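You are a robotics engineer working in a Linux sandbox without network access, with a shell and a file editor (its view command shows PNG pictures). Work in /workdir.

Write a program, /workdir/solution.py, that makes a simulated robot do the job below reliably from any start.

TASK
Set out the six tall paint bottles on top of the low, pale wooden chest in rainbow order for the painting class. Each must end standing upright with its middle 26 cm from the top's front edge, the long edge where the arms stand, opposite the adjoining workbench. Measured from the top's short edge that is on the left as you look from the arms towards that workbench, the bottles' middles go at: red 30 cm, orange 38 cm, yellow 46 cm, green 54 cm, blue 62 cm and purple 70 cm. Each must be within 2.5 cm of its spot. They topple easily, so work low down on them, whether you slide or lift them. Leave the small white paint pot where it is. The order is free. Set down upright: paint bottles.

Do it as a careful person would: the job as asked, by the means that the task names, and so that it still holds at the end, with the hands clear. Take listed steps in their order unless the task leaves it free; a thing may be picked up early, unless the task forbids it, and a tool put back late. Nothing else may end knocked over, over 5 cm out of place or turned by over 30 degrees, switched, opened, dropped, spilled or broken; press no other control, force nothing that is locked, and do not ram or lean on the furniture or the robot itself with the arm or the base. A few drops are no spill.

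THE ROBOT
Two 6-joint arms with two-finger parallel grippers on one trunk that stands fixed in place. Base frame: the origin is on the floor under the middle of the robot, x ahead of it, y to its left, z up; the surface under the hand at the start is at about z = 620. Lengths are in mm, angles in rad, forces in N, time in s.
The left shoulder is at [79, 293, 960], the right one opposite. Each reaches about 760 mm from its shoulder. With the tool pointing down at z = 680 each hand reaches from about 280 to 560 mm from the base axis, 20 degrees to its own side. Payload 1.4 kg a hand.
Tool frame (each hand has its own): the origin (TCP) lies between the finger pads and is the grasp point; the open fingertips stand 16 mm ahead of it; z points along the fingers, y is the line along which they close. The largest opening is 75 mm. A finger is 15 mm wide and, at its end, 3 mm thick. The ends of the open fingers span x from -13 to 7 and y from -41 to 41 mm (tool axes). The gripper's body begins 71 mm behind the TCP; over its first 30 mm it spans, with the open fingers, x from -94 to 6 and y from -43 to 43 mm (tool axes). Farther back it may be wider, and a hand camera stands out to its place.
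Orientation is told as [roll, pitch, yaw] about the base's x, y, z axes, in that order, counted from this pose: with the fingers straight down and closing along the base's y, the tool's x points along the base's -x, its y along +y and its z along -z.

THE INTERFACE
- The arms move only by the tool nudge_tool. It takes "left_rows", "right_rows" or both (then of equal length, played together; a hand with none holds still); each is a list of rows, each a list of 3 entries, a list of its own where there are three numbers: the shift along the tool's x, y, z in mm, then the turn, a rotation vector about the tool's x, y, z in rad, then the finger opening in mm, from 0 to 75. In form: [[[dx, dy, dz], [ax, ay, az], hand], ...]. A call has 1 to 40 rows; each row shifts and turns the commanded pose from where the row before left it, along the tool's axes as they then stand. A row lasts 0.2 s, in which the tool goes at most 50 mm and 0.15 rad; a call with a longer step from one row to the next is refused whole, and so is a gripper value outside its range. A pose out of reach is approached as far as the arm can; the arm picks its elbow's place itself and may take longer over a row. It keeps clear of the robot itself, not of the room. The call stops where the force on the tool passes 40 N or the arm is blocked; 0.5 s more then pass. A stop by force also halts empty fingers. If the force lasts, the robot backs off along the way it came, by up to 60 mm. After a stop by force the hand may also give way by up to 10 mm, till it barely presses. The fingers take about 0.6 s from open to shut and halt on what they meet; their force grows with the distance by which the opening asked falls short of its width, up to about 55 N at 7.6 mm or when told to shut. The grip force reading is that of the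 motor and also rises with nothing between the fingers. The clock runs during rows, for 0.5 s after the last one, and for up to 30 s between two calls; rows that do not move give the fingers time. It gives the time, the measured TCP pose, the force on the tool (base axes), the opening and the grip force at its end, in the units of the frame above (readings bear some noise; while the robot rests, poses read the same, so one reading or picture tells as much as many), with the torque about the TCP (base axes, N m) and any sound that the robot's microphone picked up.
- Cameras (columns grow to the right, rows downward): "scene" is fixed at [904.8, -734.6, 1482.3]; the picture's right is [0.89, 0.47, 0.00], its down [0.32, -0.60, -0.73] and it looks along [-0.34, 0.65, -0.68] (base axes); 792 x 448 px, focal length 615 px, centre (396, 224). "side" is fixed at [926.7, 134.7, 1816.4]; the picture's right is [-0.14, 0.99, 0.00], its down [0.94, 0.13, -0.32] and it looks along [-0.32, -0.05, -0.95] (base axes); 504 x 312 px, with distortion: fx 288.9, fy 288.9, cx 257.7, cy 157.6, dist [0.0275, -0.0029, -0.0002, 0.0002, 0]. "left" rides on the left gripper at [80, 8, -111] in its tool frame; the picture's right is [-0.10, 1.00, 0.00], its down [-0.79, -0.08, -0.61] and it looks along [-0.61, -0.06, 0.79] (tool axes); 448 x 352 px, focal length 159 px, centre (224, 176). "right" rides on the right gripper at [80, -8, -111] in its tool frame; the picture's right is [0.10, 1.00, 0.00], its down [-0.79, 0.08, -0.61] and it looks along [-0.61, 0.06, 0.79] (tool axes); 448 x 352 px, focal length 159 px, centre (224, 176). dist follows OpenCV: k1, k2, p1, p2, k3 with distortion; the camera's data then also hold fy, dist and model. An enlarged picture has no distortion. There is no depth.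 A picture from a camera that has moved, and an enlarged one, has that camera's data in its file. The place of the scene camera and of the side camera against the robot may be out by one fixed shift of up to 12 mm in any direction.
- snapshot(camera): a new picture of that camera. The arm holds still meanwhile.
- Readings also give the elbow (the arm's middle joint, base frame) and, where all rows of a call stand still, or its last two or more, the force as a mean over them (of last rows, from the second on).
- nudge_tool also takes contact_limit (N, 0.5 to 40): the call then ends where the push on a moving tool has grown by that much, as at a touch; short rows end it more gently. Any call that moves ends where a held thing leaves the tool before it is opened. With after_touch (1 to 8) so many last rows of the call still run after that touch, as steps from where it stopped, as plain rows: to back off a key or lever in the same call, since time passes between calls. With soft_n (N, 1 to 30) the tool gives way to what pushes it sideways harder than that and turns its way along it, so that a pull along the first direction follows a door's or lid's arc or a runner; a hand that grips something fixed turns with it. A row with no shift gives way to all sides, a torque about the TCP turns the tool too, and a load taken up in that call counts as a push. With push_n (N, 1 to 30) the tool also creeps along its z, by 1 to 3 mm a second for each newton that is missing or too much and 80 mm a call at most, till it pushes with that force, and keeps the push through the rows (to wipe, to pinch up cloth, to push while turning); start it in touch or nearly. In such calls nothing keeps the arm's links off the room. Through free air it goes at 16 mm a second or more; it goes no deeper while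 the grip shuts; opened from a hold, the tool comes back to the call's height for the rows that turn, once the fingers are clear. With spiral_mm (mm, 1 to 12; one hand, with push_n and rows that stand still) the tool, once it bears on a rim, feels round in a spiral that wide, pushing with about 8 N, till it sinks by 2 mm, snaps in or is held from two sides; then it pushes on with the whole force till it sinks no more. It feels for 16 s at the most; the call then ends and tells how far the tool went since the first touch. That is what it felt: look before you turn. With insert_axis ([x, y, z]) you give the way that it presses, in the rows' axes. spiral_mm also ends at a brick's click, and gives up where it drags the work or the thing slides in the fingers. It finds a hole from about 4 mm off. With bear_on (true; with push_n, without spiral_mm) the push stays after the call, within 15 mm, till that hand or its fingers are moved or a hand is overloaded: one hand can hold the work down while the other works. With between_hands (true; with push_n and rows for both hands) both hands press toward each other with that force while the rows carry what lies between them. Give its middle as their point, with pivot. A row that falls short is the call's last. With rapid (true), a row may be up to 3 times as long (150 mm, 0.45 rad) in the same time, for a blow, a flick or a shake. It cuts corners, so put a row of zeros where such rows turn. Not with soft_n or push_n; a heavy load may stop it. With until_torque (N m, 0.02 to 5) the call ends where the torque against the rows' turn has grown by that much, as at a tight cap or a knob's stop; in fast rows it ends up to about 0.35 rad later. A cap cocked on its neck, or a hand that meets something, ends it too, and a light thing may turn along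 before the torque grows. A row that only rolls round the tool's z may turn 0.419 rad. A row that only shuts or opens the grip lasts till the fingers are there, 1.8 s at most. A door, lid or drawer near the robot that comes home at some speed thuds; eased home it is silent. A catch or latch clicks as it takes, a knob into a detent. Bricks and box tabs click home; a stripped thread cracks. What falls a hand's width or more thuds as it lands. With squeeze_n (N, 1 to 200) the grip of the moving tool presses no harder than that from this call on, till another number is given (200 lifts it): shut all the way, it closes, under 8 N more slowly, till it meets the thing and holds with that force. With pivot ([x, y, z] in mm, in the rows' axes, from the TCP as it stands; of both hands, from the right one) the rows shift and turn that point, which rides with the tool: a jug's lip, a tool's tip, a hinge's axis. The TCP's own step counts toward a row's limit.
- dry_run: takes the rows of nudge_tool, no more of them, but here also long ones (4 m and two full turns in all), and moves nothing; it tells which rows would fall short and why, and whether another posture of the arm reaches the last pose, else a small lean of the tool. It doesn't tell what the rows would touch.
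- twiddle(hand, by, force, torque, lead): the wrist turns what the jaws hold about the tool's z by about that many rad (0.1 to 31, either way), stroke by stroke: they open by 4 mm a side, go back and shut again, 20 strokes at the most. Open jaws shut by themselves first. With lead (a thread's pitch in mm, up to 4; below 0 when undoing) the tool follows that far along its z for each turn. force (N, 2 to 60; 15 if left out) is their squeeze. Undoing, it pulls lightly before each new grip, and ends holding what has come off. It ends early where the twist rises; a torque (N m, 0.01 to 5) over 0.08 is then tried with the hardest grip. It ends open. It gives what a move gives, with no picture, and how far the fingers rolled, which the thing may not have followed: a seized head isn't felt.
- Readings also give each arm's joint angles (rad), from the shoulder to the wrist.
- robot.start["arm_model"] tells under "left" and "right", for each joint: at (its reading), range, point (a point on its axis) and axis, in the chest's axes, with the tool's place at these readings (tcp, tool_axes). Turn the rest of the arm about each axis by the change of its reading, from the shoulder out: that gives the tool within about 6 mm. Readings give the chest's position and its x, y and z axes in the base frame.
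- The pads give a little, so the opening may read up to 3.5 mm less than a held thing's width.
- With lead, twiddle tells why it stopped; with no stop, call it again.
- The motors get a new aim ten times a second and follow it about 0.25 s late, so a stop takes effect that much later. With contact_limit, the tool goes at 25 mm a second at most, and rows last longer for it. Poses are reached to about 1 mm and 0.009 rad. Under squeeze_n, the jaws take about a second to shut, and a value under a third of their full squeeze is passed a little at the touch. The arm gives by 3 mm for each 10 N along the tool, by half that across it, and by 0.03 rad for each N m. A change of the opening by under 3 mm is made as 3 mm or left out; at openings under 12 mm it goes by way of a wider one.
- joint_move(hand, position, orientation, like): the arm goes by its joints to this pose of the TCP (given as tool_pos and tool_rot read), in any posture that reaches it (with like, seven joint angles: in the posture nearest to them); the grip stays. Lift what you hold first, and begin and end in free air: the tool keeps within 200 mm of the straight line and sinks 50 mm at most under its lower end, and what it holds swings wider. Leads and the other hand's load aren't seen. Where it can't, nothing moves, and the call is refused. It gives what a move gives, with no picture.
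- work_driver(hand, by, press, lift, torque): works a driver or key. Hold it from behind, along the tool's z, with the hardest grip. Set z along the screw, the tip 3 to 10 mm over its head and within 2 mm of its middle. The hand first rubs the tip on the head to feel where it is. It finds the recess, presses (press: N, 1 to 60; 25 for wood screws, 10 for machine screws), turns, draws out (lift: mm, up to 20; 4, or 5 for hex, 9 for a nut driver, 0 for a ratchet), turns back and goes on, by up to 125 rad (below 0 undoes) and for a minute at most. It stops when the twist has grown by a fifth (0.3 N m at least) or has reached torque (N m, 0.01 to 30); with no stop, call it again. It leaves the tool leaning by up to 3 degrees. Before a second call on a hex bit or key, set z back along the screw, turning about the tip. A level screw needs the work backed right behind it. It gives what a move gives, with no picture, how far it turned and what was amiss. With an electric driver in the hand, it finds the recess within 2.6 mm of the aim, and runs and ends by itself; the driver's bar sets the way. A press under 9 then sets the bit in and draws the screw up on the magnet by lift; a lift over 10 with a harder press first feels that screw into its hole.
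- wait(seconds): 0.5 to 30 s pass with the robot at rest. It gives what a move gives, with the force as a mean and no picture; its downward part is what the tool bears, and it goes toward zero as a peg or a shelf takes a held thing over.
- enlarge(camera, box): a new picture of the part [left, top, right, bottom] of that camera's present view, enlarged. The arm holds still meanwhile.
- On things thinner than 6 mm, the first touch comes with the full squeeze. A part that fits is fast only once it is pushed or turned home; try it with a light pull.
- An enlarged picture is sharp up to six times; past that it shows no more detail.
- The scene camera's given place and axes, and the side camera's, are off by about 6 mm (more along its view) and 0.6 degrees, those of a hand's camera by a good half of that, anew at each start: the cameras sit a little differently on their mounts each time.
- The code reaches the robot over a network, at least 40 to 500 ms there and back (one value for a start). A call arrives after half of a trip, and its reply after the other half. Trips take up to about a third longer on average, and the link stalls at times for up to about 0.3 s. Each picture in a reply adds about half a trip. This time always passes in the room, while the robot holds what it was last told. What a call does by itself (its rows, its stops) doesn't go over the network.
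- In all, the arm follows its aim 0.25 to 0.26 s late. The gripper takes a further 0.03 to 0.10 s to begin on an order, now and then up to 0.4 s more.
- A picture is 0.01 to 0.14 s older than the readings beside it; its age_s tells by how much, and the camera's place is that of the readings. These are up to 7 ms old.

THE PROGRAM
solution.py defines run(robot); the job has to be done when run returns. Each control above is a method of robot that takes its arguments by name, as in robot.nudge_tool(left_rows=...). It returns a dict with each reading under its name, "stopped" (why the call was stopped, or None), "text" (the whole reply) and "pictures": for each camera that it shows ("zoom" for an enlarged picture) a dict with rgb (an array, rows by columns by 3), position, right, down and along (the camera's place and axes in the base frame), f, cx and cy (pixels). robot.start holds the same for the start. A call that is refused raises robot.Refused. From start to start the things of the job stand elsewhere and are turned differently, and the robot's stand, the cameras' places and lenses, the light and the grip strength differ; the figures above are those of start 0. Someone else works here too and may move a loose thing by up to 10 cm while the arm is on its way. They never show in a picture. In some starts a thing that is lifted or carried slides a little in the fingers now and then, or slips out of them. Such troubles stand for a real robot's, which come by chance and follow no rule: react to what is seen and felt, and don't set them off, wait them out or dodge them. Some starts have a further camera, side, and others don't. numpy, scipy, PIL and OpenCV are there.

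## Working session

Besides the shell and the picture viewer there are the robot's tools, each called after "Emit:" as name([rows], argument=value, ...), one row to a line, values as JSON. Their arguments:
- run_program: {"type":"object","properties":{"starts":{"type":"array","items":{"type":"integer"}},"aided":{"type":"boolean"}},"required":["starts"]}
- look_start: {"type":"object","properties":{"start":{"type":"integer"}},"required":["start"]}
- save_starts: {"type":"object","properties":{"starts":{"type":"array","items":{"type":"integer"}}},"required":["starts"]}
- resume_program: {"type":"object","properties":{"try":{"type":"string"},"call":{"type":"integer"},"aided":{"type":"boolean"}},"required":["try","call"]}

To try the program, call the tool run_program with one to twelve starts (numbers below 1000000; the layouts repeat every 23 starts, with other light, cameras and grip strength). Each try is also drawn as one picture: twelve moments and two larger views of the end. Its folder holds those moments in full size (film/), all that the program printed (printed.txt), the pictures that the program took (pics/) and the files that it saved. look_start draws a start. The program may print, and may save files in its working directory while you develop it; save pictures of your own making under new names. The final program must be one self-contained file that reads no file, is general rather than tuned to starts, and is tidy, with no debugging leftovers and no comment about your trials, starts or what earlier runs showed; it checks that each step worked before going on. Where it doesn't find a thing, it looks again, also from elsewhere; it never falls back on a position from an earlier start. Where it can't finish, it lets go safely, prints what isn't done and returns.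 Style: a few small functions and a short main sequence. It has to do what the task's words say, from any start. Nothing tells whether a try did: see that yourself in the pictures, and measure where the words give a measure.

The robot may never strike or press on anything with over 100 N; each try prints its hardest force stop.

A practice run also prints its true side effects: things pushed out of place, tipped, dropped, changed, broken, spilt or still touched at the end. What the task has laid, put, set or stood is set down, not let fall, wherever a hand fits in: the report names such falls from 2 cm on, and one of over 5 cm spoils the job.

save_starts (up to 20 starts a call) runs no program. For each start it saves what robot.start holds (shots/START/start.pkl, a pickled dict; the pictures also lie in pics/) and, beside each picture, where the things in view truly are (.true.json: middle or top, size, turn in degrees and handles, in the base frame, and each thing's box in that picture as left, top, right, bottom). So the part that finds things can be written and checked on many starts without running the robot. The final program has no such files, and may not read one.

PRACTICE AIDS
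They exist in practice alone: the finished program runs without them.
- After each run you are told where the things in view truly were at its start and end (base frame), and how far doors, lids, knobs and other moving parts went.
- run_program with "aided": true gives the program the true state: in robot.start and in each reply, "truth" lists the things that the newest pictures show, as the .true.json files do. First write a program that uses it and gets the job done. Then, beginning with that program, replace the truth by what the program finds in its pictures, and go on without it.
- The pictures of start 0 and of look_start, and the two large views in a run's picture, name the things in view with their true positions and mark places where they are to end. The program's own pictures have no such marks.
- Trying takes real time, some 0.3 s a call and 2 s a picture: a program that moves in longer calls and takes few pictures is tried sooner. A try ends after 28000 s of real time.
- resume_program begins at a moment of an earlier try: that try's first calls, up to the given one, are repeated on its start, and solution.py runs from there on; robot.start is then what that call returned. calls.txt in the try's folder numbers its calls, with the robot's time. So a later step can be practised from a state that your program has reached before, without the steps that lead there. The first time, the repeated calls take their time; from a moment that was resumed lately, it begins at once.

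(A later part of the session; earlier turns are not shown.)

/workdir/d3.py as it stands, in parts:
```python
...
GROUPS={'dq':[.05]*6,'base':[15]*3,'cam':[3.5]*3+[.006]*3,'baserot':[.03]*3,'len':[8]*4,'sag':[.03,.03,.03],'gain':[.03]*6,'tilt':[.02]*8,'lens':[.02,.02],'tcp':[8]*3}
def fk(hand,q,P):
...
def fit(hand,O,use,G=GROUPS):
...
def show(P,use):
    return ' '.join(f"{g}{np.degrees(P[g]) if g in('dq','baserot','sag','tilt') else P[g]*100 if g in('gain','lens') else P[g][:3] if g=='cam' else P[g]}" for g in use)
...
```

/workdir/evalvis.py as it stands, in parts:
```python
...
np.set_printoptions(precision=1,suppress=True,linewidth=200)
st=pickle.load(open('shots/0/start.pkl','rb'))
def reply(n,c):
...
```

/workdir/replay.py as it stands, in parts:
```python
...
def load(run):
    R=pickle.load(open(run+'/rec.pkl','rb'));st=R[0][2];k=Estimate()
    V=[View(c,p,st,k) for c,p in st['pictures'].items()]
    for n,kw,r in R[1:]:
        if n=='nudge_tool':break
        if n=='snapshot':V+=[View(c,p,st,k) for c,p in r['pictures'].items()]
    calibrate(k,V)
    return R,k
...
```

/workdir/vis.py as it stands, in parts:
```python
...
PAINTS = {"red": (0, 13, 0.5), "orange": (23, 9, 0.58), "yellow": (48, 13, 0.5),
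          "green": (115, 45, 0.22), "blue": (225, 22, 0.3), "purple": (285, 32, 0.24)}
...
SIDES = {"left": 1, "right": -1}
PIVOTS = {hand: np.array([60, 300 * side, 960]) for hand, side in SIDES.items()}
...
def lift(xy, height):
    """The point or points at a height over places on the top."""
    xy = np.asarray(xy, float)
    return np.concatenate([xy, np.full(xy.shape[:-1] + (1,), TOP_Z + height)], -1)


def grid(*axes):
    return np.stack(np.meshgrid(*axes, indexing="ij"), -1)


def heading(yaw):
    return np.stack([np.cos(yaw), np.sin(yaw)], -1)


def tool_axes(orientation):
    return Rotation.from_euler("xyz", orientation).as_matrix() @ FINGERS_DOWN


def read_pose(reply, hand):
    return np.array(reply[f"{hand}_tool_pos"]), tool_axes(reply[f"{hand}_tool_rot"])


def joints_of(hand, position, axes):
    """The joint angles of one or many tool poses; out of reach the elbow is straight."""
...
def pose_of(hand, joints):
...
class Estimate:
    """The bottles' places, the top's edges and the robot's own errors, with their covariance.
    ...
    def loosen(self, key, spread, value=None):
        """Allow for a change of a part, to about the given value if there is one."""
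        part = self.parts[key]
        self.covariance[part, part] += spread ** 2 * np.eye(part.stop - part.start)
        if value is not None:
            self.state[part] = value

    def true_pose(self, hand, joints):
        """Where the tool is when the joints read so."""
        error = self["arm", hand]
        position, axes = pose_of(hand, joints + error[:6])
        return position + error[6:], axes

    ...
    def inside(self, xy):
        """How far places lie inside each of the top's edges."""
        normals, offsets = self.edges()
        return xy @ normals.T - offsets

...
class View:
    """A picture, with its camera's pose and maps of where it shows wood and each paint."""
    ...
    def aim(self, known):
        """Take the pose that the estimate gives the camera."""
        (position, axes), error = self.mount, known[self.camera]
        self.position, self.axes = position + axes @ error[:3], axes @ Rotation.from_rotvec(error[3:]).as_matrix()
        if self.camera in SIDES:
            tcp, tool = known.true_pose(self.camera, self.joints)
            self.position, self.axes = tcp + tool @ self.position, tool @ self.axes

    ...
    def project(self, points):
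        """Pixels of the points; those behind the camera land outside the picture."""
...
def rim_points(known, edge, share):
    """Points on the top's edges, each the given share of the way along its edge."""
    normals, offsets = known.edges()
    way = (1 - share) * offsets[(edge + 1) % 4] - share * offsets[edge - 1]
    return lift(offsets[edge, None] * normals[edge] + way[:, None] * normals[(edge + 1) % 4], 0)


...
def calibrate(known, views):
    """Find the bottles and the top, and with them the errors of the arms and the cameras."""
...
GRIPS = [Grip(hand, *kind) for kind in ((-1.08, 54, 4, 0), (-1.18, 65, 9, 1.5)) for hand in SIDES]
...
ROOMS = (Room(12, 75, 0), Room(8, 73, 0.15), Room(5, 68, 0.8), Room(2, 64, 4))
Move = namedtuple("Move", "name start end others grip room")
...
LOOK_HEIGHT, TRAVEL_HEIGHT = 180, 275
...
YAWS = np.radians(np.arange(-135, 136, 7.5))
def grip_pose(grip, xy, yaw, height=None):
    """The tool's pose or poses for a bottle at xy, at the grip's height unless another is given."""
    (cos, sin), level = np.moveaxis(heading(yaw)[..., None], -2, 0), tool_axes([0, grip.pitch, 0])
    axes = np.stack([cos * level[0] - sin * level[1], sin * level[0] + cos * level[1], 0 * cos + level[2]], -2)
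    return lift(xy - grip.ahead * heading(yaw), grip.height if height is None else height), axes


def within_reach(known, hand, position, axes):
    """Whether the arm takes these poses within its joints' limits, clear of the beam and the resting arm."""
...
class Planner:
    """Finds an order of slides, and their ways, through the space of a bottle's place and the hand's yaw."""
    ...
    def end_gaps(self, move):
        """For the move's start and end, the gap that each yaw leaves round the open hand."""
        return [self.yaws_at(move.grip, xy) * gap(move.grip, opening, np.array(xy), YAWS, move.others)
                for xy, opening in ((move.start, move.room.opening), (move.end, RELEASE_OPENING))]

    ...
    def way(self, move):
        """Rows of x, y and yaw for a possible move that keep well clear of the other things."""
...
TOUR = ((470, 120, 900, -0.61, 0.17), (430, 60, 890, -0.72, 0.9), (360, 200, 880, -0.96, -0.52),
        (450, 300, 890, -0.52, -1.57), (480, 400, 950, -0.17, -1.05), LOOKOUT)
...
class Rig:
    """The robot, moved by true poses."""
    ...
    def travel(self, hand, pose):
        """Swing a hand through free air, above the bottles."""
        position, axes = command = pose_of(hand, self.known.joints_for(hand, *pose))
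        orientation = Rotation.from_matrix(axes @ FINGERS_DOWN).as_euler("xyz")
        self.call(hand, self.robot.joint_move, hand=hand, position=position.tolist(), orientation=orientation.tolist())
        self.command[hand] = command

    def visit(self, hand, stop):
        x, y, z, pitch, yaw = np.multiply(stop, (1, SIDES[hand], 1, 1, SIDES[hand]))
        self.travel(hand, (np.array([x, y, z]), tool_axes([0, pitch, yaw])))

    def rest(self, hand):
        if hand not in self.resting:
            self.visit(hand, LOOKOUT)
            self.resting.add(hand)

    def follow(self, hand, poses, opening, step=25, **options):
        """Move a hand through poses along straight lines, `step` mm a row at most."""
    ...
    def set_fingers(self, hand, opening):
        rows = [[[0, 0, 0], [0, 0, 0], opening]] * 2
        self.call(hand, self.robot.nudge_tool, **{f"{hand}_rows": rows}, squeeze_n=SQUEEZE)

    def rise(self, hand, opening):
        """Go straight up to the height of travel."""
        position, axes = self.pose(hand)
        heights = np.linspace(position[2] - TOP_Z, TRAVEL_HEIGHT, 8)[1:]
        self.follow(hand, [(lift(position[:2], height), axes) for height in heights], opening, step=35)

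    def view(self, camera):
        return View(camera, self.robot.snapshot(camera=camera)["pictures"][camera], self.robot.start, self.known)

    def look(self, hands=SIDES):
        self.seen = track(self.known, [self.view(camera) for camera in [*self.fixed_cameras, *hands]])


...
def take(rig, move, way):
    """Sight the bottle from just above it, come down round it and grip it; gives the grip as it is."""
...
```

Emit:
run_program(starts=[13,0,22,5], aided=true)

```text
start 13: the program ran to its end; ended at 356 s after 253 calls; force stops 0; side effects: acrylic tipped; acrylic tipped; acrylic on the floor; picture: runs/011_start13/film.png
truly, at the start (base frame, mm): paint bottle middle [310.0, -28.0, 691.0], turned 170.0 degrees; plan chest top top [600.0, -10.0, 620.0], turned -90.0 degrees; paint bottle middle [677.0, 58.0, 691.0], turned -13.0 degrees; paint bottle middle [428.0, 144.0, 691.0], turned 171.0 degrees; paint bottle middle [367.0, -189.0, 691.0], turned -152.0 degrees; paint bottle middle [493.0, -255.0, 691.0], turned -26.0 degrees; paint bottle middle [692.0, -193.0, 691.0], turned -106.0 degrees; top plan chest drawer middle [531.0, -10.0, 532.0], slid to 0.0 (shut 0.0, open 613.0)
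truly, at the end (base frame, mm): paint bottle middle [678.0, 979.0, 26.0], turned 158.0 degrees; plan chest top top [600.0, -10.0, 620.0], turned -90.0 degrees; paint bottle middle [677.0, 58.0, 691.0], turned -13.0 degrees; paint bottle middle [428.0, 144.0, 691.0], turned 171.0 degrees; paint bottle middle [367.0, -189.0, 691.0], turned -152.0 degrees; paint bottle middle [681.0, -266.0, 646.0], turned 60.0 degrees; paint bottle middle [692.0, -193.0, 691.0], turned -106.0 degrees
truly, parts that move: top plan chest drawer slides from 0 (shut) to 613 (open) mm: 0 at the start, 0 to 0 on the way, 0 at the end; second plan chest drawer slides from 0 (shut) to 613 (open) mm: 0 at the start, 0 to 0 on the way, 0 at the end; third plan chest drawer slides from 0 (shut) to 613 (open) mm: 0 at the start, 0 to 0 on the way, 0 at the end
the left hand stopped: stopped (left hand): the held thing left the tool; the commanded pose is now the measured one
the right hand stopped: stopped (right hand): the held thing left the tool; the commanded pose is now the measured one

start 0: the program ran to its end; ended at 399 s after 251 calls; force stops 0; side effects: none; picture: runs/011_start0/film.png
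truly, at the start (base frame, mm): paint bottle middle [363.0, 83.0, 691.0], turned -101.0 degrees; plan chest top top [600.0, 40.0, 620.0], turned -90.0 degrees; paint bottle middle [670.0, 234.0, 691.0], turned -79.0 degrees; paint bottle middle [390.0, 242.0, 691.0], turned -165.0 degrees; paint bottle middle [324.0, -25.0, 691.0], turned 161.0 degrees; paint bottle middle [471.0, -192.0, 691.0], turned -146.0 degrees; paint bottle middle [592.0, -20.0, 691.0], turned -151.0 degrees; top plan chest drawer middle [531.0, 40.0, 532.0], slid to 0.0 (shut 0.0, open 613.0)
truly, at the end (base frame, mm): paint bottle middle [363.0, 83.0, 691.0], turned -101.0 degrees; plan chest top top [600.0, 40.0, 620.0], turned -90.0 degrees; paint bottle middle [670.0, 234.0, 691.0], turned -79.0 degrees; paint bottle middle [390.0, 242.0, 691.0], turned -165.0 degrees; paint bottle middle [319.0, -27.0, 691.0], turned 163.0 degrees; paint bottle middle [473.0, -192.0, 691.0], turned -145.0 degrees; paint bottle middle [592.0, -20.0, 691.0], turned -151.0 degrees
truly, parts that move: top plan chest drawer slides from 0 (shut) to 613 (open) mm: 0 at the start, 0 to 0 on the way, 0 at the end; second plan chest drawer slides from 0 (shut) to 613 (open) mm: 0 at the start, 0 to 0 on the way, 0 at the end; third plan chest drawer slides from 0 (shut) to 613 (open) mm: 0 at the start, 0 to 0 on the way, 0 at the end

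start 22: the program ran to its end; ended at 313 s after 252 calls; force stops 0; side effects: none; picture: runs/011_start22/film.png
truly, at the start (base frame, mm): paint bottle middle [540.0, -147.0, 691.0], turned -121.0 degrees; plan chest top top [650.0, -10.0, 620.0], turned -90.0 degrees; paint bottle middle [731.0, -86.0, 691.0], turned -45.0 degrees; paint bottle middle [457.0, -34.0, 691.0], turned 107.0 degrees; paint bottle middle [390.0, -295.0, 691.0], turned 4.0 degrees; paint bottle middle [455.0, -383.0, 691.0], turned -62.0 degrees; paint bottle middle [704.0, -242.0, 691.0], turned 0.0 degrees
truly, at the end (base frame, mm): paint bottle middle [540.0, -147.0, 691.0], turned -121.0 degrees; plan chest top top [650.0, -10.0, 620.0], turned -90.0 degrees; paint bottle middle [731.0, -86.0, 691.0], turned -45.0 degrees; paint bottle middle [449.0, -34.0, 691.0], turned 107.0 degrees; paint bottle middle [390.0, -295.0, 691.0], turned 4.0 degrees; paint bottle middle [455.0, -383.0, 691.0], turned -62.0 degrees; paint bottle middle [704.0, -242.0, 691.0], turned 0.0 degrees
truly, parts that move: top plan chest drawer slides from 0 (shut) to 613 (open) mm: 0 at the start, 0 to 0 on the way, 0 at the end; second plan chest drawer slides from 0 (shut) to 613 (open) mm: 0 at the start, 0 to 0 on the way, 0 at the end; third plan chest drawer slides from 0 (shut) to 613 (open) mm: 0 at the start, 0 to 0 on the way, 0 at the end
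a move of the left hand was refused: it found no way there; nothing moved

start 5: the program crashed; ended at 150 s after 133 calls; force stops 0; side effects: acrylic tipped; picture: runs/011_start5/film.png
truly, at the start (base frame, mm): paint bottle middle [465.0, -50.0, 691.0], turned -17.0 degrees; plan chest top top [600.0, -60.0, 620.0], turned -90.0 degrees; paint bottle middle [698.0, -34.0, 691.0], turned -120.0 degrees; paint bottle middle [413.0, 50.0, 691.0], turned -49.0 degrees; paint bottle middle [310.0, -237.0, 691.0], turned 171.0 degrees; paint bottle middle [447.0, -416.0, 691.0], turned 157.0 degrees; paint bottle middle [589.0, -347.0, 691.0], turned -65.0 degrees; top plan chest drawer middle [531.0, -60.0, 532.0], slid to 0.0 (shut 0.0, open 613.0)
truly, at the end (base frame, mm): paint bottle middle [524.0, -129.0, 646.0], turned 37.0 degrees; plan chest top top [600.0, -60.0, 620.0], turned -90.0 degrees; paint bottle middle [698.0, -34.0, 691.0], turned -120.0 degrees; paint bottle middle [392.0, -95.0, 691.0], turned 26.0 degrees; paint bottle middle [310.0, -237.0, 691.0], turned 171.0 degrees; paint bottle middle [447.0, -416.0, 691.0], turned 157.0 degrees; paint bottle middle [589.0, -347.0, 691.0], turned -65.0 degrees; top plan chest drawer middle [531.0, -60.0, 532.0], slid to 0.0 (shut 0.0, open 613.0)
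truly, parts that move: top plan chest drawer slides from 0 (shut) to 613 (open) mm: 0 at the start, 0 to 0 on the way, 0 at the end; second plan chest drawer slides from 0 (shut) to 613 (open) mm: 0 at the start, 0 to 0 on the way, 0 at the end
Traceback (most recent call last):
  File "solution.py", line 822, in run
    rig.travel(hand, grip_pose(grip, way[0, :2], yaw, TRAVEL_HEIGHT))
    ~~~~~~~~~~^^^^^^^^^^^^^^^^^^^^^^^^^^^^^^^^^^^^^^^^^^^^^^^^^^^^^^^
  File "solution.py", line 638, in travel
    self.call(hand, self.robot.joint_move, hand=hand, position=position.tolist(), orientation=orientation.tolist())
    ~~~~~~~~~^^^^^^^^^^^^^^^^^^^^^^^^^^^^^^^^^^^^^^^^^^^^^^^^^^^^^^^^^^^^^^^^^^^^^^^^^^^^^^^^^^^^^^^^^^^^^^^^^^^^^^
  File "solution.py", line 626, in call
    raise Trouble(f"the {hand} hand stopped: {self.reply['stopped']}")
<run_path>.Trouble: the left hand stopped: stopped (left hand): the held thing left the tool; the commanded pose is now the measured one
```

```bash
cd /workdir; cat > d4.py <<'EOF'
from d3 import *
def data(run,hand):
    out,state=pickle.load(open(run+'/held.pkl','rb'));D=[]
    for h,r in out:
        if h!=hand:continue
        T=[t for t in r['truth'] if t['name']=='paint bottle' and t['centre'][2]>780]
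        if T:D.append((joints_of(h,*read_pose(r,h)),np.array(T[0]['centre']),T[0]['tilt'],r))
    return D,state
G={**GROUPS,'off':[30]*3}
def fit2(hand,D,use,fk=fk):
    sp=np.concatenate([G[g] for g in use])
    def unpack(x):
        P={g:np.zeros(len(v)) for g,v in G.items()};i=0
        for g in use:n=len(G[g]);P[g]=(x*sp)[i:i+n];i+=n
        return P
    def f(x):
        P=unpack(x);res=[]
        for q,c,tilt,r in D:
            p,M=fk(hand,q,P);res.append(p+M@P['off']-c)
        return np.r_[np.ravel(res)/.5,x]
    s=least_squares(f,np.zeros(len(sp)),loss='soft_l1',f_scale=3)
    return unpack(s.x),s.fun[:-len(sp)].reshape(-1,3)*.5
if __name__=='__main__':
  for run in ('runs/011_start0','runs/011_start22','runs/011_start13'):
    for hand in SIDES:
        D,state=data(run,hand);print(run,hand,len(D))
        if len(D)<12:continue
        k=Estimate();k.state=state;print('  est',np.degrees(k['arm',hand][:6]),k['arm',hand][6:])
        for extra in ([],['dq'],['dq','base'],['dq','base','sag'],['dq','base','baserot'],['dq','base','len'],['dq','base','gain'],['dq','base','tilt']):
            use=['off']+extra;P,r=fit2(hand,D,use);print('  ',r.std(0),show(P,use))
EOF
python d4.py
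```

```text
runs/011_start0 left 45
  est [-0.26 -0.22 -0.12 -0.52  0.39  2.94] [-8.06  1.   -2.94]
   [1.16 2.01 1.71] off[-13.45  -0.45 -11.78]
   [0.88 1.9  1.4 ] off[-14.87   1.51 -12.04] dq[-0.37 -0.21  0.87 -1.14  0.15  0.01]
   [0.54 0.83 1.15] off[-12.29   1.7   -8.79] dq[-0.01  0.17  0.39 -1.42  0.25  0.01] base[-4.78 -2.23  3.2 ]
   [0.37 0.87 1.08] off[-12.46   1.54  -8.75] dq[-0.   -0.56 -0.04 -1.6   0.27  0.01] base[-4.79 -2.21  0.45] sag[0.47 0.67 0.17]
   [0.48 0.82 0.42] off[-12.6    1.57  -9.01] dq[-0.    1.31  0.21 -1.26  0.29  0.01] base[-5.23 -2.32  1.74] baserot[ 0.05 -1.23 -0.  ]
   [0.41 0.86 1.1 ] off[-12.5    1.59  -8.88] dq[-0.    0.07  0.31 -1.36  0.28  0.01] base[-4.73 -2.27 -0.03] len[ 0.3  -2.21 -1.08  2.24]
   [0.39 0.82 1.11] off[-13.33   1.71  -8.9 ] dq[ 0.05 -0.52  1.19 -1.29  0.24  0.01] base[-2.9  -2.65  1.35] gain[ 0.43  0.36 -0.27  0.03 -0.03  2.97]
   [0.49 0.8  1.12] off[-12.42   1.74  -9.03] dq[ 0.28  0.17  0.45 -0.92  0.3   0.01] base[-4.7  -1.92  3.1 ] tilt[ 0.4   0.04 -0.29  0.26 -0.14 -0.16 -0.81  0.  ]
runs/011_start0 right 45
  est [ 0.51 -0.06 -0.45  0.43 -0.83 -4.67] [-4.42  1.52 -4.9 ]
   [2.03 1.48 1.21] off[-13.79   0.23   3.79]
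   [1.23 1.28 0.73] off[-15.31  -2.01   1.7 ] dq[ 0.59  0.53 -0.45  0.39 -0.57 -0.01]
   [0.66 1.01 0.7 ] off[-15.37  -2.32   1.58] dq[ 0.31  0.68 -0.67  0.31 -0.75 -0.02] base[-2.03  3.01 -0.35]
   [0.62 1.01 0.66] off[-15.29  -2.26   1.82] dq[ 0.29  0.29 -0.94  0.09 -0.79 -0.02] base[-2.12  3.21 -1.47] sag[0.23 0.48 0.21]
   [0.64 1.01 0.53] off[-15.36  -2.32   1.59] dq[ 0.24  1.04 -0.68  0.28 -0.81 -0.02] base[-2.2   3.03 -0.47] baserot[-0.05 -0.39  0.09]
   [0.59 1.02 0.7 ] off[-15.33  -2.33   1.71] dq[ 0.29  0.54 -0.64  0.38 -0.77 -0.02] base[-2.25  3.19 -2.65] len[ 0.72 -1.07 -0.91  1.69]
   [0.58 1.02 0.69] off[-15.16  -2.27   1.49] dq[ 0.22  0.05 -0.02  0.38 -0.77 -0.02] base[ 0.1   3.68 -1.76] gain[ 0.5   0.29 -0.22 -0.3   0.13 -0.92]
   [0.6  1.04 0.66] off[-15.55  -2.34   1.24] dq[ 0.02  0.69 -0.68  0.83 -0.93 -0.02] base[-2.04  3.08 -0.64] tilt[ 0.04 -0.08  0.41  0.04  0.06 -0.11 -0.72  0.  ]
runs/011_start22 left 45
  est [-0.22 -0.37 -0.49 -0.2   0.56  0.03] [-7.38  1.84 -8.04]
   [0.81 1.96 1.35] off[-12.44  -0.59  -3.07]
   [0.7  2.06 1.1 ] off[-13.24   0.23  -3.56] dq[-0.29  0.01  0.25 -0.34  0.4   0.  ]
   [0.48 0.86 0.63] off[-10.85   0.19  -0.04] dq[-0.07  0.4  -0.31 -0.86  0.35  0.  ] base[-5.65 -0.1   2.21]
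   [0.38 0.86 0.6 ] off[-10.98  -0.03  -0.08] dq[-0.05 -0.37 -0.62 -0.96  0.4  -0.  ] base[-5.58 -0.2  -0.81] sag[0.5  0.51 0.09]
   [0.44 0.86 0.4 ] off[-10.95   0.11  -0.11] dq[-0.04  1.1  -0.39 -0.82  0.37  0.  ] base[-6.   -0.09  1.14] baserot[-0.07 -0.77 -0.02]
   [0.4  0.86 0.61] off[-10.98   0.01  -0.11] dq[-0.06  0.34 -0.53 -0.82  0.39  0.  ] base[-5.5  -0.22 -1.36] len[ 0.35 -1.63 -1.01  0.87]
   [0.42 0.85 0.62] off[-11.2    0.1   -0.67] dq[-0.04 -0.07  0.02 -0.89  0.37  0.  ] base[-4.63 -0.38 -0.22] gain[ 0.19  0.31 -0.1   0.22  0.43  1.5 ]
   [0.51 0.76 0.61] off[-10.7    0.19   0.1 ] dq[-0.01  0.39 -0.19 -0.8   0.29  0.  ] base[-5.35  0.2   2.81] tilt[ 0.48 -0.02  0.03  0.25 -0.16 -0.16 -0.19  0.  ]
runs/011_start22 right 45
  est [ 0.4  -0.17  0.54  1.22 -0.93 -0.52] [ 6.71  1.58 -2.05]
   [1.04 2.17 1.89] off[-9.18 -0.7   2.66]
   [0.75 1.63 1.31] off[-13.04  -0.62   0.64] dq[ 0.23  0.62 -0.41  0.87 -0.79 -0.01]
   [0.66 0.87 1.1 ] off[-13.41  -0.19  -0.98] dq[ 0.23  0.33  0.03  1.21 -0.75 -0.  ] base[ 3.97  0.45 -0.33]
   [0.57 0.87 1.06] off[-13.28  -0.03  -0.67] dq[ 0.22  0.1  -0.5   0.9  -0.82 -0.  ] base[ 3.82  0.63 -0.67] sag[0.08 0.82 0.21]
   [0.6  0.87 0.57] off[-13.28  -0.15  -0.79] dq[ 0.21  1.48  0.02  1.09 -0.93 -0.  ] base[ 3.54  0.4  -0.56] baserot[ 0.11 -1.21  0.07]
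   [0.54 0.88 1.09] off[-13.27  -0.09  -0.69] dq[ 0.22  0.13  0.18  1.24 -0.81 -0.  ] base[ 3.69  0.56 -2.27] len[ 0.27 -1.44 -1.43  3.01]
   [0.53 0.87 1.1 ] off[-13.6   -0.04  -0.95] dq[ 0.14 -0.25  0.75  1.4  -0.8  -0.  ] base[ 6.17  1.17 -1.27] gain[ 0.54  0.16 -0.28 -0.34  0.01  0.6 ]
   [0.57 0.9  1.08] off[-13.69  -0.03  -1.38] dq[ 0.05  0.32  0.05  1.58 -1.07  0.  ] base[ 4.11  0.39 -0.61] tilt[ 0.03  0.    0.29 -0.04  0.06  0.03 -0.52  0.  ]
runs/011_start13 left 0
runs/011_start13 right 8
```

```bash
cd /workdir && cat > d5.py <<'EOF'
from d4 import *
for run in ('runs/011_start0','runs/011_start22'):
    for hand in SIDES:
        D,state=data(run,hand);print(run,hand,len(D))
        for extra in (['sag'],['len'],['gain'],['sag','len'],['sag','len','tilt','gain']):
            use=['off','dq','base','baserot']+extra;P,r=fit2(hand,D,use);print('  ',r.std(0),show(P,use))
        P,r=fit2(hand,D,['off','dq','base','baserot','sag'])
        q=np.array([d[0] for d in D]);sg=np.sign(np.diff(q,axis=0));tang=(r[:,:2]*heading(q[:,0]+np.pi/2)).sum(1);rad=(r[:,:2]*heading(q[:,0])).sum(1)
        for nm,x in (('tang',tang),('rad',rad),('z',r[:,2])):print('    ',nm,x.std().round(2),np.linalg.lstsq(sg,x[1:],rcond=None)[0])
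EOF
python d5.py
cat > d6.py <<'EOF'
from d3 import *
for hand in SIDES:
    O=pickle.load(open(f'runs/010_start13/obs_{hand}.pkl','rb'))
    for extra in (['sag'],['len'],['gain'],['sag','len'],['sag','len','lens'],['sag','len','tilt','gain']):
        use=['dq','cam','base','baserot']+extra;P,c=fit(hand,O,use);print(hand,round(c,1),show(P,use))
EOF
python d6.py
```

```text
runs/011_start0 left 45
   [0.36 0.84 0.4 ] off[-12.68   1.48  -8.89] dq[-0.    0.66  0.12 -1.47  0.3   0.01] base[-5.22 -2.24 -0.45] baserot[ 0.05 -1.2  -0.  ] sag[0.4  0.21 0.32]
   [0.4  0.83 0.42] off[-12.7    1.5   -8.95] dq[-0.    1.23  0.08 -1.2   0.29  0.01] base[-5.22 -2.26 -0.96] baserot[ 0.06 -1.21 -0.  ] len[ 0.53 -0.85 -1.    0.7 ]
   [0.36 0.79 0.42] off[-13.3    1.57  -8.92] dq[ 0.04  0.58  0.85 -1.09  0.29  0.01] base[-3.4  -2.68 -0.11] baserot[ 0.04 -1.25  0.01] gain[ 0.44  0.51 -0.15 -0.15 -0.08  2.03]
   [0.36 0.83 0.39] off[-12.88   1.43  -9.01] dq[-0.    0.49 -0.   -1.7   0.32  0.01] base[-5.34 -2.23  0.81] baserot[ 0.04 -1.22 -0.  ] sag[0.55 0.5  0.65] len[ 0.06  1.07  1.64 -1.58]
   [0.34 0.72 0.39] off[-12.74   0.97  -8.84] dq[ 0.13  0.63 -0.38 -1.91  0.48  0.01] base[-1.94 -2.74  1.54] baserot[ 0.02 -1.29  0.05] sag[0.63 0.38 0.67] len[-0.94 -0.4   1.12 -3.35] tilt[ 0.13 -0.06 -0.15 -0.08 -0.07 -0.13  0.15  0.  ] gain[ 0.75  0.19  0.42  0.15 -0.06 -0.25]
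     tang 0.84 [0.08 0.22 0.49 0.21 0.14 0.19]
     rad 0.35 [-0.03 -0.1  -0.18 -0.1   0.02 -0.11]
     z 0.4 [ 0.1  -0.03 -0.02 -0.    0.03 -0.06]
runs/011_start0 right 45
   [0.61 1.01 0.45] off[-15.25  -2.3    1.9 ] dq[ 0.23  0.52 -0.66  0.05 -0.83 -0.02] base[-2.23  3.21 -2.34] baserot[-0.02 -0.49  0.08] sag[0.41 0.11 0.32]
   [0.58 1.01 0.51] off[-15.3   -2.36   1.76] dq[ 0.23  1.02 -0.79  0.34 -0.83 -0.02] base[-2.34  3.22 -3.25] baserot[-0.03 -0.45  0.08] len[ 1.04 -0.66 -0.83  0.46]
   [0.56 1.02 0.48] off[-15.21  -2.3    1.71] dq[ 0.18  0.39 -0.09  0.4  -0.83 -0.02] base[-0.26  3.69 -2.75] baserot[-0.01 -0.55  0.06] gain[ 0.46  0.52 -0.17 -0.36  0.03 -0.65]
   [0.58 1.01 0.43] off[-15.44  -2.31   1.71] dq[ 0.22  0.2  -0.28 -0.15 -0.86 -0.02] base[-2.46  3.27 -1.42] baserot[ 0.02 -0.6   0.08] sag[ 0.67 -0.06  0.93] len[0.12 0.15 1.88 0.4 ]
   [0.52 1.   0.37] off[-14.69  -2.01   1.86] dq[ 0.11  0.45  0.46 -0.1  -0.89 -0.01] base[-0.31  3.92 -1.96] baserot[ 0.05 -0.63  0.04] sag[0.43 0.16 0.86] len[ 2.05  2.48  1.31 -3.76] tilt[ 0.15 -0.02  0.22  0.33 -0.05 -0.09 -0.37 -0.  ] gain[ 0.51 -0.58 -0.8  -0.32 -0.13 -3.38]
     tang 1.05 [-0.11  0.38  0.18 -0.15  0.18  0.21]
     rad 0.53 [-0.13 -0.07 -0.06 -0.06  0.05  0.05]
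     z 0.45 [ 0.01 -0.09  0.04 -0.03 -0.12 -0.07]
runs/011_start22 left 45
   [0.38 0.85 0.38] off[-11.02  -0.06  -0.1 ] dq[-0.03  0.3  -0.45 -0.95  0.39 -0.  ] base[-5.89 -0.16 -1.77] baserot[-0.08 -0.75 -0.01] sag[0.52 0.19 0.18]
   [0.39 0.85 0.39] off[-11.02  -0.03  -0.1 ] dq[-0.03  1.06 -0.68 -0.79  0.37 -0.  ] base[-5.82 -0.18 -2.13] baserot[-0.07 -0.75 -0.01] len[ 0.49 -0.8  -0.87 -0.32]
   [0.4  0.84 0.4 ] off[-11.2    0.02  -0.44] dq[-0.02  0.55 -0.1  -0.79  0.37 -0.  ] base[-5.04 -0.35 -1.36] baserot[-0.08 -0.78 -0.01] gain[ 0.18  0.43 -0.07  0.04  0.24  0.98]
   [0.38 0.85 0.37] off[-11.06  -0.07  -0.1 ] dq[-0.03  0.66 -1.03 -1.01  0.37 -0.  ] base[-5.87 -0.17 -0.98] baserot[-0.08 -0.76 -0.01] sag[0.31 0.65 0.16] len[ 0.29  1.11  0.62 -2.63]
   [0.4  0.73 0.36] off[-10.53  -0.49   0.15] dq[ 0.03  0.61 -1.37 -1.42  0.46 -0.  ] base[-3.72 -0.33 -0.21] baserot[-0.09 -0.8   0.01] sag[0.64 0.5  0.29] len[-0.63 -0.56  0.57 -3.2 ] tilt[ 0.32 -0.06  0.01  0.06 -0.18 -0.13  0.32 -0.  ] gain[ 0.4  -0.03  0.38  0.02  0.15 -0.49]
     tang 0.84 [ 0.11 -0.01  0.24  0.19 -0.09  0.22]
     rad 0.4 [ 0.   -0.13 -0.26 -0.15 -0.05 -0.08]
     z 0.38 [ 0.08 -0.09 -0.22 -0.16 -0.12  0.  ]
runs/011_start22 right 45
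   [0.52 0.86 0.46] off[-13.06  -0.04  -0.28] dq[ 0.2   0.97 -0.05  0.73 -0.99 -0.  ] base[ 3.45  0.54 -2.24] baserot[ 0.15 -1.34  0.07] sag[0.4  0.25 0.49]
   [0.49 0.87 0.53] off[-13.09  -0.09  -0.38] dq[ 0.2   1.41  0.03  1.14 -1.   -0.  ] base[ 3.32  0.52 -3.45] baserot[ 0.14 -1.3   0.07] len[ 0.75 -1.09 -1.59  1.89]
   [0.46 0.86 0.48] off[-13.45  -0.04  -0.42] dq[ 0.14  0.78  0.75  1.4  -0.99 -0.  ] base[ 5.68  1.16 -2.74] baserot[ 0.15 -1.39  0.05] gain[ 0.53  0.48 -0.26 -0.55 -0.11  0.68]
   [0.49 0.86 0.43] off[-13.16  -0.1   -0.37] dq[ 0.2   0.26  0.52  0.68 -1.03 -0.  ] base[ 3.14  0.6  -2.1 ] baserot[ 0.18 -1.45  0.07] sag[0.93 0.05 0.83] len[-0.41  0.38  0.89  1.66]
   [0.42 0.84 0.39] off[-13.03   0.05   0.63] dq[ 0.22  0.6   0.16  0.26 -1.1   0.  ] base[ 5.64  1.07 -0.72] baserot[ 0.17 -1.44  0.08] sag[0.25 0.32 1.06] len[-1.24  0.06 -1.17  0.83] tilt[ 0.13  0.12 -0.03  0.2  -0.04 -0.2  -0.03 -0.  ] gain[ 0.56  0.8   0.32  0.57 -0.9  -2.16]
     tang 0.86 [-0.1   0.1  -0.1  -0.12  0.17  0.16]
     rad 0.52 [ 0.02  0.03  0.01 -0.01  0.08  0.03]
     z 0.46 [-0.04 -0.26 -0.07 -0.08 -0.08 -0.1 ]
left 109.3 dq[-0.11 -0.78  0.63  1.11  0.41  1.11] cam[ 3.52  4.6  -4.07] base[ 6.17 -1.68 -7.75] baserot[ 0.19 -0.62 -0.04] sag[0.73 0.12 0.19]
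left 117.8 dq[-0.11  0.44 -0.22  1.26  0.36  1.15] cam[ 2.55  3.81 -5.36] base[ 8.63 -2.04 -7.69] baserot[ 0.31 -0.43 -0.04] len[-1.02 -3.08 -2.45 -0.49]
left 106.4 dq[-0.08  0.03  2.07  0.71  0.41  1.09] cam[ 3.11  2.5  -4.58] base[ 7.3  -1.99 -2.8 ] baserot[ 0.13 -0.72 -0.03] gain[ 0.15 -0.36 -0.81 -0.61 -0.47  0.23]
left 107.3 dq[-0.12 -0.58  0.65  0.91  0.39  1.09] cam[ 2.97  4.61 -5.11] base[ 7.85 -1.6  -5.07] baserot[ 0.21 -0.58 -0.04] sag[0.63 0.08 0.36] len[-0.8  -1.14  1.97 -1.04]
left 106.0 dq[-0.12 -0.5   0.62  0.89  0.39  1.08] cam[ 2.92  4.12 -3.56] base[ 7.38 -1.73 -5.34] baserot[ 0.22 -0.59 -0.04] sag[0.59 0.13 0.28] len[-0.87 -1.24  1.38 -0.51] lens[-0.4  -0.01]
left 94.7 dq[-0.21 -0.72  0.46  0.99  0.63  1.11] cam[ 3.23  2.39 -2.3 ] base[ 5.68  0.14 -6.86] baserot[ 0.16 -0.55 -0.08] sag[ 1.96 -0.81  1.08] len[ 1.46 -0.77 -0.54 -1.5 ] tilt[-0.16 -0.1  -0.05 -0.22  0.01  0.07 -0.12 -0.  ] gain[ 0.18 -1.07  0.23  0.66 -0.69  0.16]
right 217.9 dq[ 0.09 -0.74 -2.43  7.28  1.88  0.44] cam[ 3.58  7.96 -0.44] base[ 19.73  -6.65 -19.13] baserot[ 0.1  -0.53  0.03] sag[1.13 0.76 0.72]
right 211.9 dq[ 0.07  0.95 -4.5   8.9   1.89  0.49] cam[ 3.75  5.93 -2.39] base[ 24.06  -4.22 -32.1 ] baserot[-0.03 -0.3   0.03] len[ -5.59  -8.14 -15.08   3.71]
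right 215.8 dq[ 0.11 -0.    0.4   7.62  1.92  0.5 ] cam[ 3.98  8.97 -4.53] base[ 22.61  -5.03 -20.19] baserot[-0.05 -0.63  0.04] gain[ 0.15 -1.02 -1.93 -1.39  0.15  0.06]
right 187.9 dq[ 0.08  0.63 -3.77  7.95  1.81  0.46] cam[ 3.65  6.72 -2.09] base[ 23.31  -4.7  -21.39] baserot[ 0.1  -0.47  0.03] sag[0.43 0.28 0.73] len[-5.6  -5.34 -6.03  0.05]
right 184.9 dq[ 0.08  0.75 -3.81  8.02  1.82  0.48] cam[3.61 6.44 0.1 ] base[ 21.97  -4.96 -23.13] baserot[ 0.11 -0.52  0.03] sag[0.4  0.17 0.63] len[-5.01 -5.4  -7.26  0.81] lens[-0.66  0.18]
right 130.6 dq[ 0.48 -1.48 -2.01  2.69  2.38  0.7 ] cam[5.36 0.98 1.42] base[19.94 -8.41 -5.73] baserot[ 0.   -0.28  0.17] sag[ 0.04 -0.44  4.62] len[-8.13 -9.49 -3.33 16.5 ] tilt[-0.01 -0.5  -0.53  0.25  0.28 -0.18  0.49  0.  ] gain[-0.53  3.31  2.56  4.89 -0.51 -0.43]
```

```bash
cd /workdir; python - <<'EOF'
import numpy as np
np.set_printoptions(precision=1,suppress=True,linewidth=200)
DQ=np.load('dq.npy');KEYS=[(i,h) for i in [0,1,2,3,5,8,10,13,14,16,21,22] for h in ('left','right')]
for k,e in zip(KEYS,DQ):print(k,np.degrees(e[6:12]),e[14:17])
EOF
cat > d7.py <<'EOF'
from d4 import *
D,state=data('runs/011_start13','right')
k=Estimate();k.state=state
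for q,c,t,r in D:
    p,M=k.true_pose('right',q);p0,M0=pose_of('right',q);print(np.degrees(q).round(),(c-p)@M,(c-p0)@M0,t,r['right_grip_width'])
EOF
python d7.py
```

```text
(0, 'left') [ 0.1 -0.1 -1.5  0.5  0.5 -3.3] [ -9.5  -2.8 -13.4]
(0, 'right') [ 0.2  0.3  0.6 -0.9  1.  -4.9] [ 0.2  5.6 -1. ]
(1, 'left') [-0.1 -0.1  0.5 -1.5 -0.3 -2.5] [-2.5 -0.9 -3. ]
(1, 'right') [-0.8 -0.4  0.5 -2.8 -2.4 -2. ] [-8.   2.1 -3.6]
(2, 'left') [ 0.1 -1.4  2.2  3.1  0.3 -0.7] [23.2 -3.9 -3.3]
(2, 'right') [-0.3 -0.2  0.3  2.6 -0.2 -3.7] [ 12.3   4.5 -10. ]
(3, 'left') [ 0.6  0.1 -1.8  3.5  3.7 -2.4] [  2.3  -9.7 -19. ]
(3, 'right') [ 0.4 -0.6  1.2 -1.   1.2 -1.2] [3.  4.7 0.5]
(5, 'left') [ 0.  -0.2  0.  -2.4 -0.  -1. ] [-10.3   0.3  -3.5]
(5, 'right') [-0.3 -0.3  1.  -1.8 -0.7 -0.1] [-1.2  1.8 -2. ]
(8, 'left') [-0.7  0.6 -2.7  1.5 -1.6 -0.9] [ -9.   -2.2 -18.9]
(8, 'right') [-0.  -0.4  1.1 -1.4 -0.3 -2.4] [ 0.7  3.1 -2.6]
(10, 'left') [-0.6 -0.1 -0.7  4.6  0.6 -0.9] [ 10.4  -7.2 -15.9]
(10, 'right') [ 0.1 -0.6  1.3 -0.8  0.3 -0.6] [ 4.   0.5 -0.3]
(13, 'left') [ 0.1 -0.5  1.1  0.6  0.7 -1.3] [ 6.7 -4.6 -2.4]
(13, 'right') [-0.7 -0.7  0.1  5.8 -1.7 -0.2] [ 24.4   1.2 -11.2]
(14, 'left') [ 0.5  0.  -2.1 -0.2  1.6 -1.8] [-14.5  -1.2 -16.1]
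(14, 'right') [ 0.4 -0.4  0.2  0.2  0.8 -0.7] [ 3.7  2.7 -3.9]
(16, 'left') [-0.  -0.8  1.4 -2.  -0.2  0.7] [-2.7  0.5 -1.6]
(16, 'right') [-0.4 -0.5  1.1  1.9 -0.9  1.6] [13.9  0.7 -3.9]
(21, 'left') [-0.2 -0.8 -0.4  2.  -0.9 -1.8] [ 7.2 -3.1 -8.9]
(21, 'right') [ 0.1 -0.5  1.6  2.5  1.4  0.6] [17.2  4.7 -6.7]
(22, 'left') [ 0.1  0.6 -1.2 -0.3  0.9 -0.1] [-4.5 -4.4 -2.9]
(22, 'right') [ 0.1 -0.4 -0.4  2.3  1.1 -0.6] [ 9.1  4.8 -7.9]
[-27.  20.  85.  39.  26. -42.] [-15.52   0.04   3.61] [-10.29   5.88  14.05] 31 49.0
[ -3.  41.  47.  32.  23. -32.] [-15.13   3.12   6.37] [ 1.86  4.62 15.97] 16 49.0
[ -8.  56.  26.  25. -28.   7.] [-3.96  8.29 -4.41] [14.76 11.13 10.3 ] 10 48.5
[ 25.  53.  56.  -7.  15. -17.] [-11.44  -3.42   8.65] [14.7  -9.59 15.29] 6 47.8
[ 20.  -3. 101.  29. -20.  43.] [-14.89   4.85   5.46] [-4.71 -9.59 20.25] 29 47.8
[  3.  38.  80. -23.  13. -12.] [-14.8   -1.96   7.22] [10.27 -4.78 19.83] 6 47.8
[40.  9. 93. 16. -8. -1.] [-11.87   0.35  11.87] [ 11.29 -10.78  21.79] 21 47.6
[ 32. -14. 123.   7.  -8.   3.] [-12.49   1.28  11.16] [ 9.61 -8.81 23.01] 17 47.6
```

```bash
cd /workdir && cat > exp_held.py <<'EOF'

import pickle
EXTRA = ((700, 300, 900, -0.9, -0.8), (620, 350, 900, -0.6, -1.5), (650, 20, 895, -1.0, -0.5), (600, -10, 895, -0.8, 0.4),
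         (440, -220, 895, -1.0, -0.4), (430, -160, 895, -0.75, 0.3), (690, 420, 895, -1.0, -0.9), (340, 20, 895, -1.05, -1.4),
         (640, 200, 895, -0.5, -0.3), (700, 200, 895, -1.05, -1.2))
def run(robot):
    rig = Rig(robot); k = rig.known; rng = np.random.default_rng(1); out = []; start = robot.start
    shots = [("start", c, p) for c, p in start["pictures"].items()]
    rig.rest("right")
    for hand in SIDES:
        for i, stop in enumerate(TOUR[:-1] + EXTRA + TOUR[-1:]):
            try: rig.visit(hand, stop)
            except Trouble as t: print(i, t); continue
            shots.append((i, hand, robot.snapshot(camera=hand)["pictures"][hand]))
        rig.resting.add(hand)
    shots += [("rest", c, robot.snapshot(camera=c)["pictures"][c]) for c in rig.fixed_cameras]
    pickle.dump((shots, start), open("tour.pkl", "wb"))
    calibrate(k, [View(c, p, start, k) for t, c, p in shots if t not in range(5, 15)])
    for hand, s in SIDES.items():
        P = Planner(k); grip = [g for g in GRIPS if g.hand == hand][0]; best = None
        for name in PAINTS:
            xy = tuple(k[name]); others = tuple(tuple(k[n]) for n in PAINTS if n != name) + (tuple(k.pot),)
            m = Move(name, xy, xy, others, grip, ROOMS[0]); g = P.end_gaps(m)[0]
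            score = min(g.max(), 25) - 0.05 * abs(np.linalg.norm(k[name] - PIVOTS[hand][:2]) - 450)
            if best is None or score > best[0]: best = (score, m, YAWS[ndimage.gaussian_filter1d(np.minimum(g, 40).astype(float), 1.5).argmax()])
        _, m, yaw = best; way = np.array([[*m.start, yaw]] * 2)
        try:
            rig.rest(*set(SIDES) - {hand}); rig.travel(hand, grip_pose(grip, way[0, :2], yaw, TRAVEL_HEIGHT))
            g = take(rig, m, way)
            robot.nudge_tool(**{hand + "_rows": [[[0, 0, 0], [0, 0, 0], 0]] * 4}, squeeze_n=200)
            rig.rise(hand, 0); rig.view("scene"); n = 0
            while n < 60:
                r, az = rng.uniform(300, 760), rng.uniform(-1.1, 0.4) * s
                pos = np.array([*(PIVOTS[hand][:2] + r * heading(az)), rng.uniform(870, 960)])
                axes = tool_axes([rng.uniform(-.3, .3), rng.uniform(-1.35, -0.6), az + rng.uniform(-1.2, 1.2)])
                if not within_reach(k, hand, pos, axes) or pos[1] * s < -200 or pos[0] < 300: continue
                try: rig.travel(hand, (pos, axes))
                except Trouble as t:
                    if "refused" in str(t): continue
                    raise
                r = robot.wait(seconds=0.5); n += 1
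                out.append((hand, {a: b for a, b in r.items() if a not in ("pictures", "text")}))
            rig.travel(hand, grip_pose(grip, way[0, :2], yaw, TRAVEL_HEIGHT))
            rig.follow(hand, [grip_pose(g, way[0, :2], yaw, h) for h in np.linspace(TRAVEL_HEIGHT, g.height, 10)], 0, step=12)
        except Trouble as t:
            print(str(t)[:70])
        rig.set_fingers(hand, 70); rig.rise(hand, 70); rig.rest(hand); rig.look()
        pickle.dump((out, k.state), open("held.pkl", "wb"))
EOF
cat vis.py exp_held.py > solution.py; python - <<'EOF'
from solution import *
k=Estimate()
for x,y,z,p,w in EXTRA:
    pos,A=np.array([x,y,z*1.]),tool_axes([0,p,w]);print(within_reach(k,'left',pos,A),np.degrees(joints_of('left',pos,A)).round())
EOF
```

```text
False [  7.  75.   0.  54. -39.  40.]
False [ 11.  72.   0.  99. -34.  98.]
True [-25.  53.  51.   6.  -3.   2.]
False [-37.  74.   0.  65.  38. -50.]
True [-60.  57.  42.  17.  31. -22.]
False [-59.  73.   0.  80.  41. -71.]
False [ 21.  77.   0.  64. -53.  59.]
True [-32.   7. 122. -12. -41.  29.]
False [-9. 71.  0. 67. -4.  7.]
False [  1.  77.   0.  58. -55.  54.]
```

```bash
cd /workdir && cat > d8.py <<'EOF'
from vis import *
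import pickle
np.set_printoptions(precision=2,suppress=True,linewidth=200)
st=pickle.load(open('shots/0/start.pkl','rb'));k=Estimate();k.loosen('top',0,[625,-10,0])
v=View('left',st['pictures']['left'],st,k);rng=np.random.default_rng(0);C=[]
e,s=np.repeat(np.arange(4),24),np.tile(np.linspace(0.03,.97,24),4);E=rim_points(k,e,s);B=lift(grid(np.arange(330,720,60),np.arange(-350,300,60)).reshape(-1,2),100)
while len(C)<1500:
    p=np.array([rng.integers(30,78)*10,rng.integers(-25,50)*10,895.]);pit,yaw=round(rng.uniform(-1.1,-.3),1),round(rng.uniform(-1.8,1),1);A=tool_axes([0,pit,yaw])
    q=joints_of('left',p,A)
    if not(within_reach(k,'left',p,A) and .42<q[2]<.8 and abs(q[3])<1.3 and abs(q[4])<1.2):continue
    v.joints=q;v.aim(k);f=lambda X:((v.project(X)>[15,10])&(v.project(X)<[433,190])).all(1)
    C.append((f(E)@(k.inside(v.position[:2])>0)[e].astype(float),f(B).mean(),p,pit,yaw,q))
for az in (-1.2,-.85,-.5,-.15,.2):
  for lo,hi in((-1,.45),(.45,2)):
    c=[c for c in C if az<=c[5][0]<az+.35 and lo<c[5][3]<hi]
    if c:c=max(c,key=lambda c:c[0]+60*c[1]);print(c[0],round(c[1],2),(*c[2].astype(int).tolist(),c[3],c[4]),np.degrees(c[5]).round())
EOF
python d8.py
```

```text
38.0 0.4 (420, -200, 895, -1.0, -0.2) [-63.  55.  44.  23.  41. -34.]
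60.0 0.99 (300, -130, 895, -0.6, 0.3) [-68.  52.  37.  74.  34. -84.]
36.0 0.35 (540, -100, 895, -1.0, -1.4) [-32.  56.  42.  22. -39.  31.]
51.0 0.79 (420, -70, 895, -0.4, -0.1) [-48.  50.  38.  61.  15. -40.]
38.0 0.44 (620, 30, 895, -1.1, -1.3) [-16.  58.  41.  22. -50.  37.]
56.0 0.86 (560, 160, 895, -0.5, -1.3) [-12.  53.  35.  65. -25.  60.]
38.0 0.53 (660, 170, 895, -1.1, -1.1) [ -2.  57.  42.  24. -51.  40.]
63.0 1.0 (550, 330, 895, -0.6, -1.3) [ 10.  51.  38.  74. -34.  84.]
35.0 0.26 (650, 460, 895, -1.0, -0.5) [ 24.  54.  45.  24. -42.  35.]
64.0 1.0 (530, 390, 895, -0.8, -1.2) [ 22.  49.  45.  73. -46.  90.]
```

```bash
cd /workdir && python - <<'EOF'
s=open('exp_held.py').read()
a=s.index('EXTRA = ');b=s.index('def run')
s=s[:a]+'''EXTRA = ((530, 390, 895, -0.8, -1.2), (650, 460, 895, -1.0, -0.5), (660, 170, 895, -1.1, -1.1), (560, 160, 895, -0.5, -1.3),
         (650, 20, 895, -1.0, -0.5), (540, -100, 895, -1.0, -1.4), (420, -70, 895, -0.4, -0.1), (420, -200, 895, -1.0, -0.2),
         (300, -130, 895, -0.6, 0.3), (340, 20, 895, -1.05, -1.4))
'''+s[b:]
open('exp_held.py','w').write(s)
EOF
cat vis.py exp_held.py > solution.py
```

```text
(no output)
```

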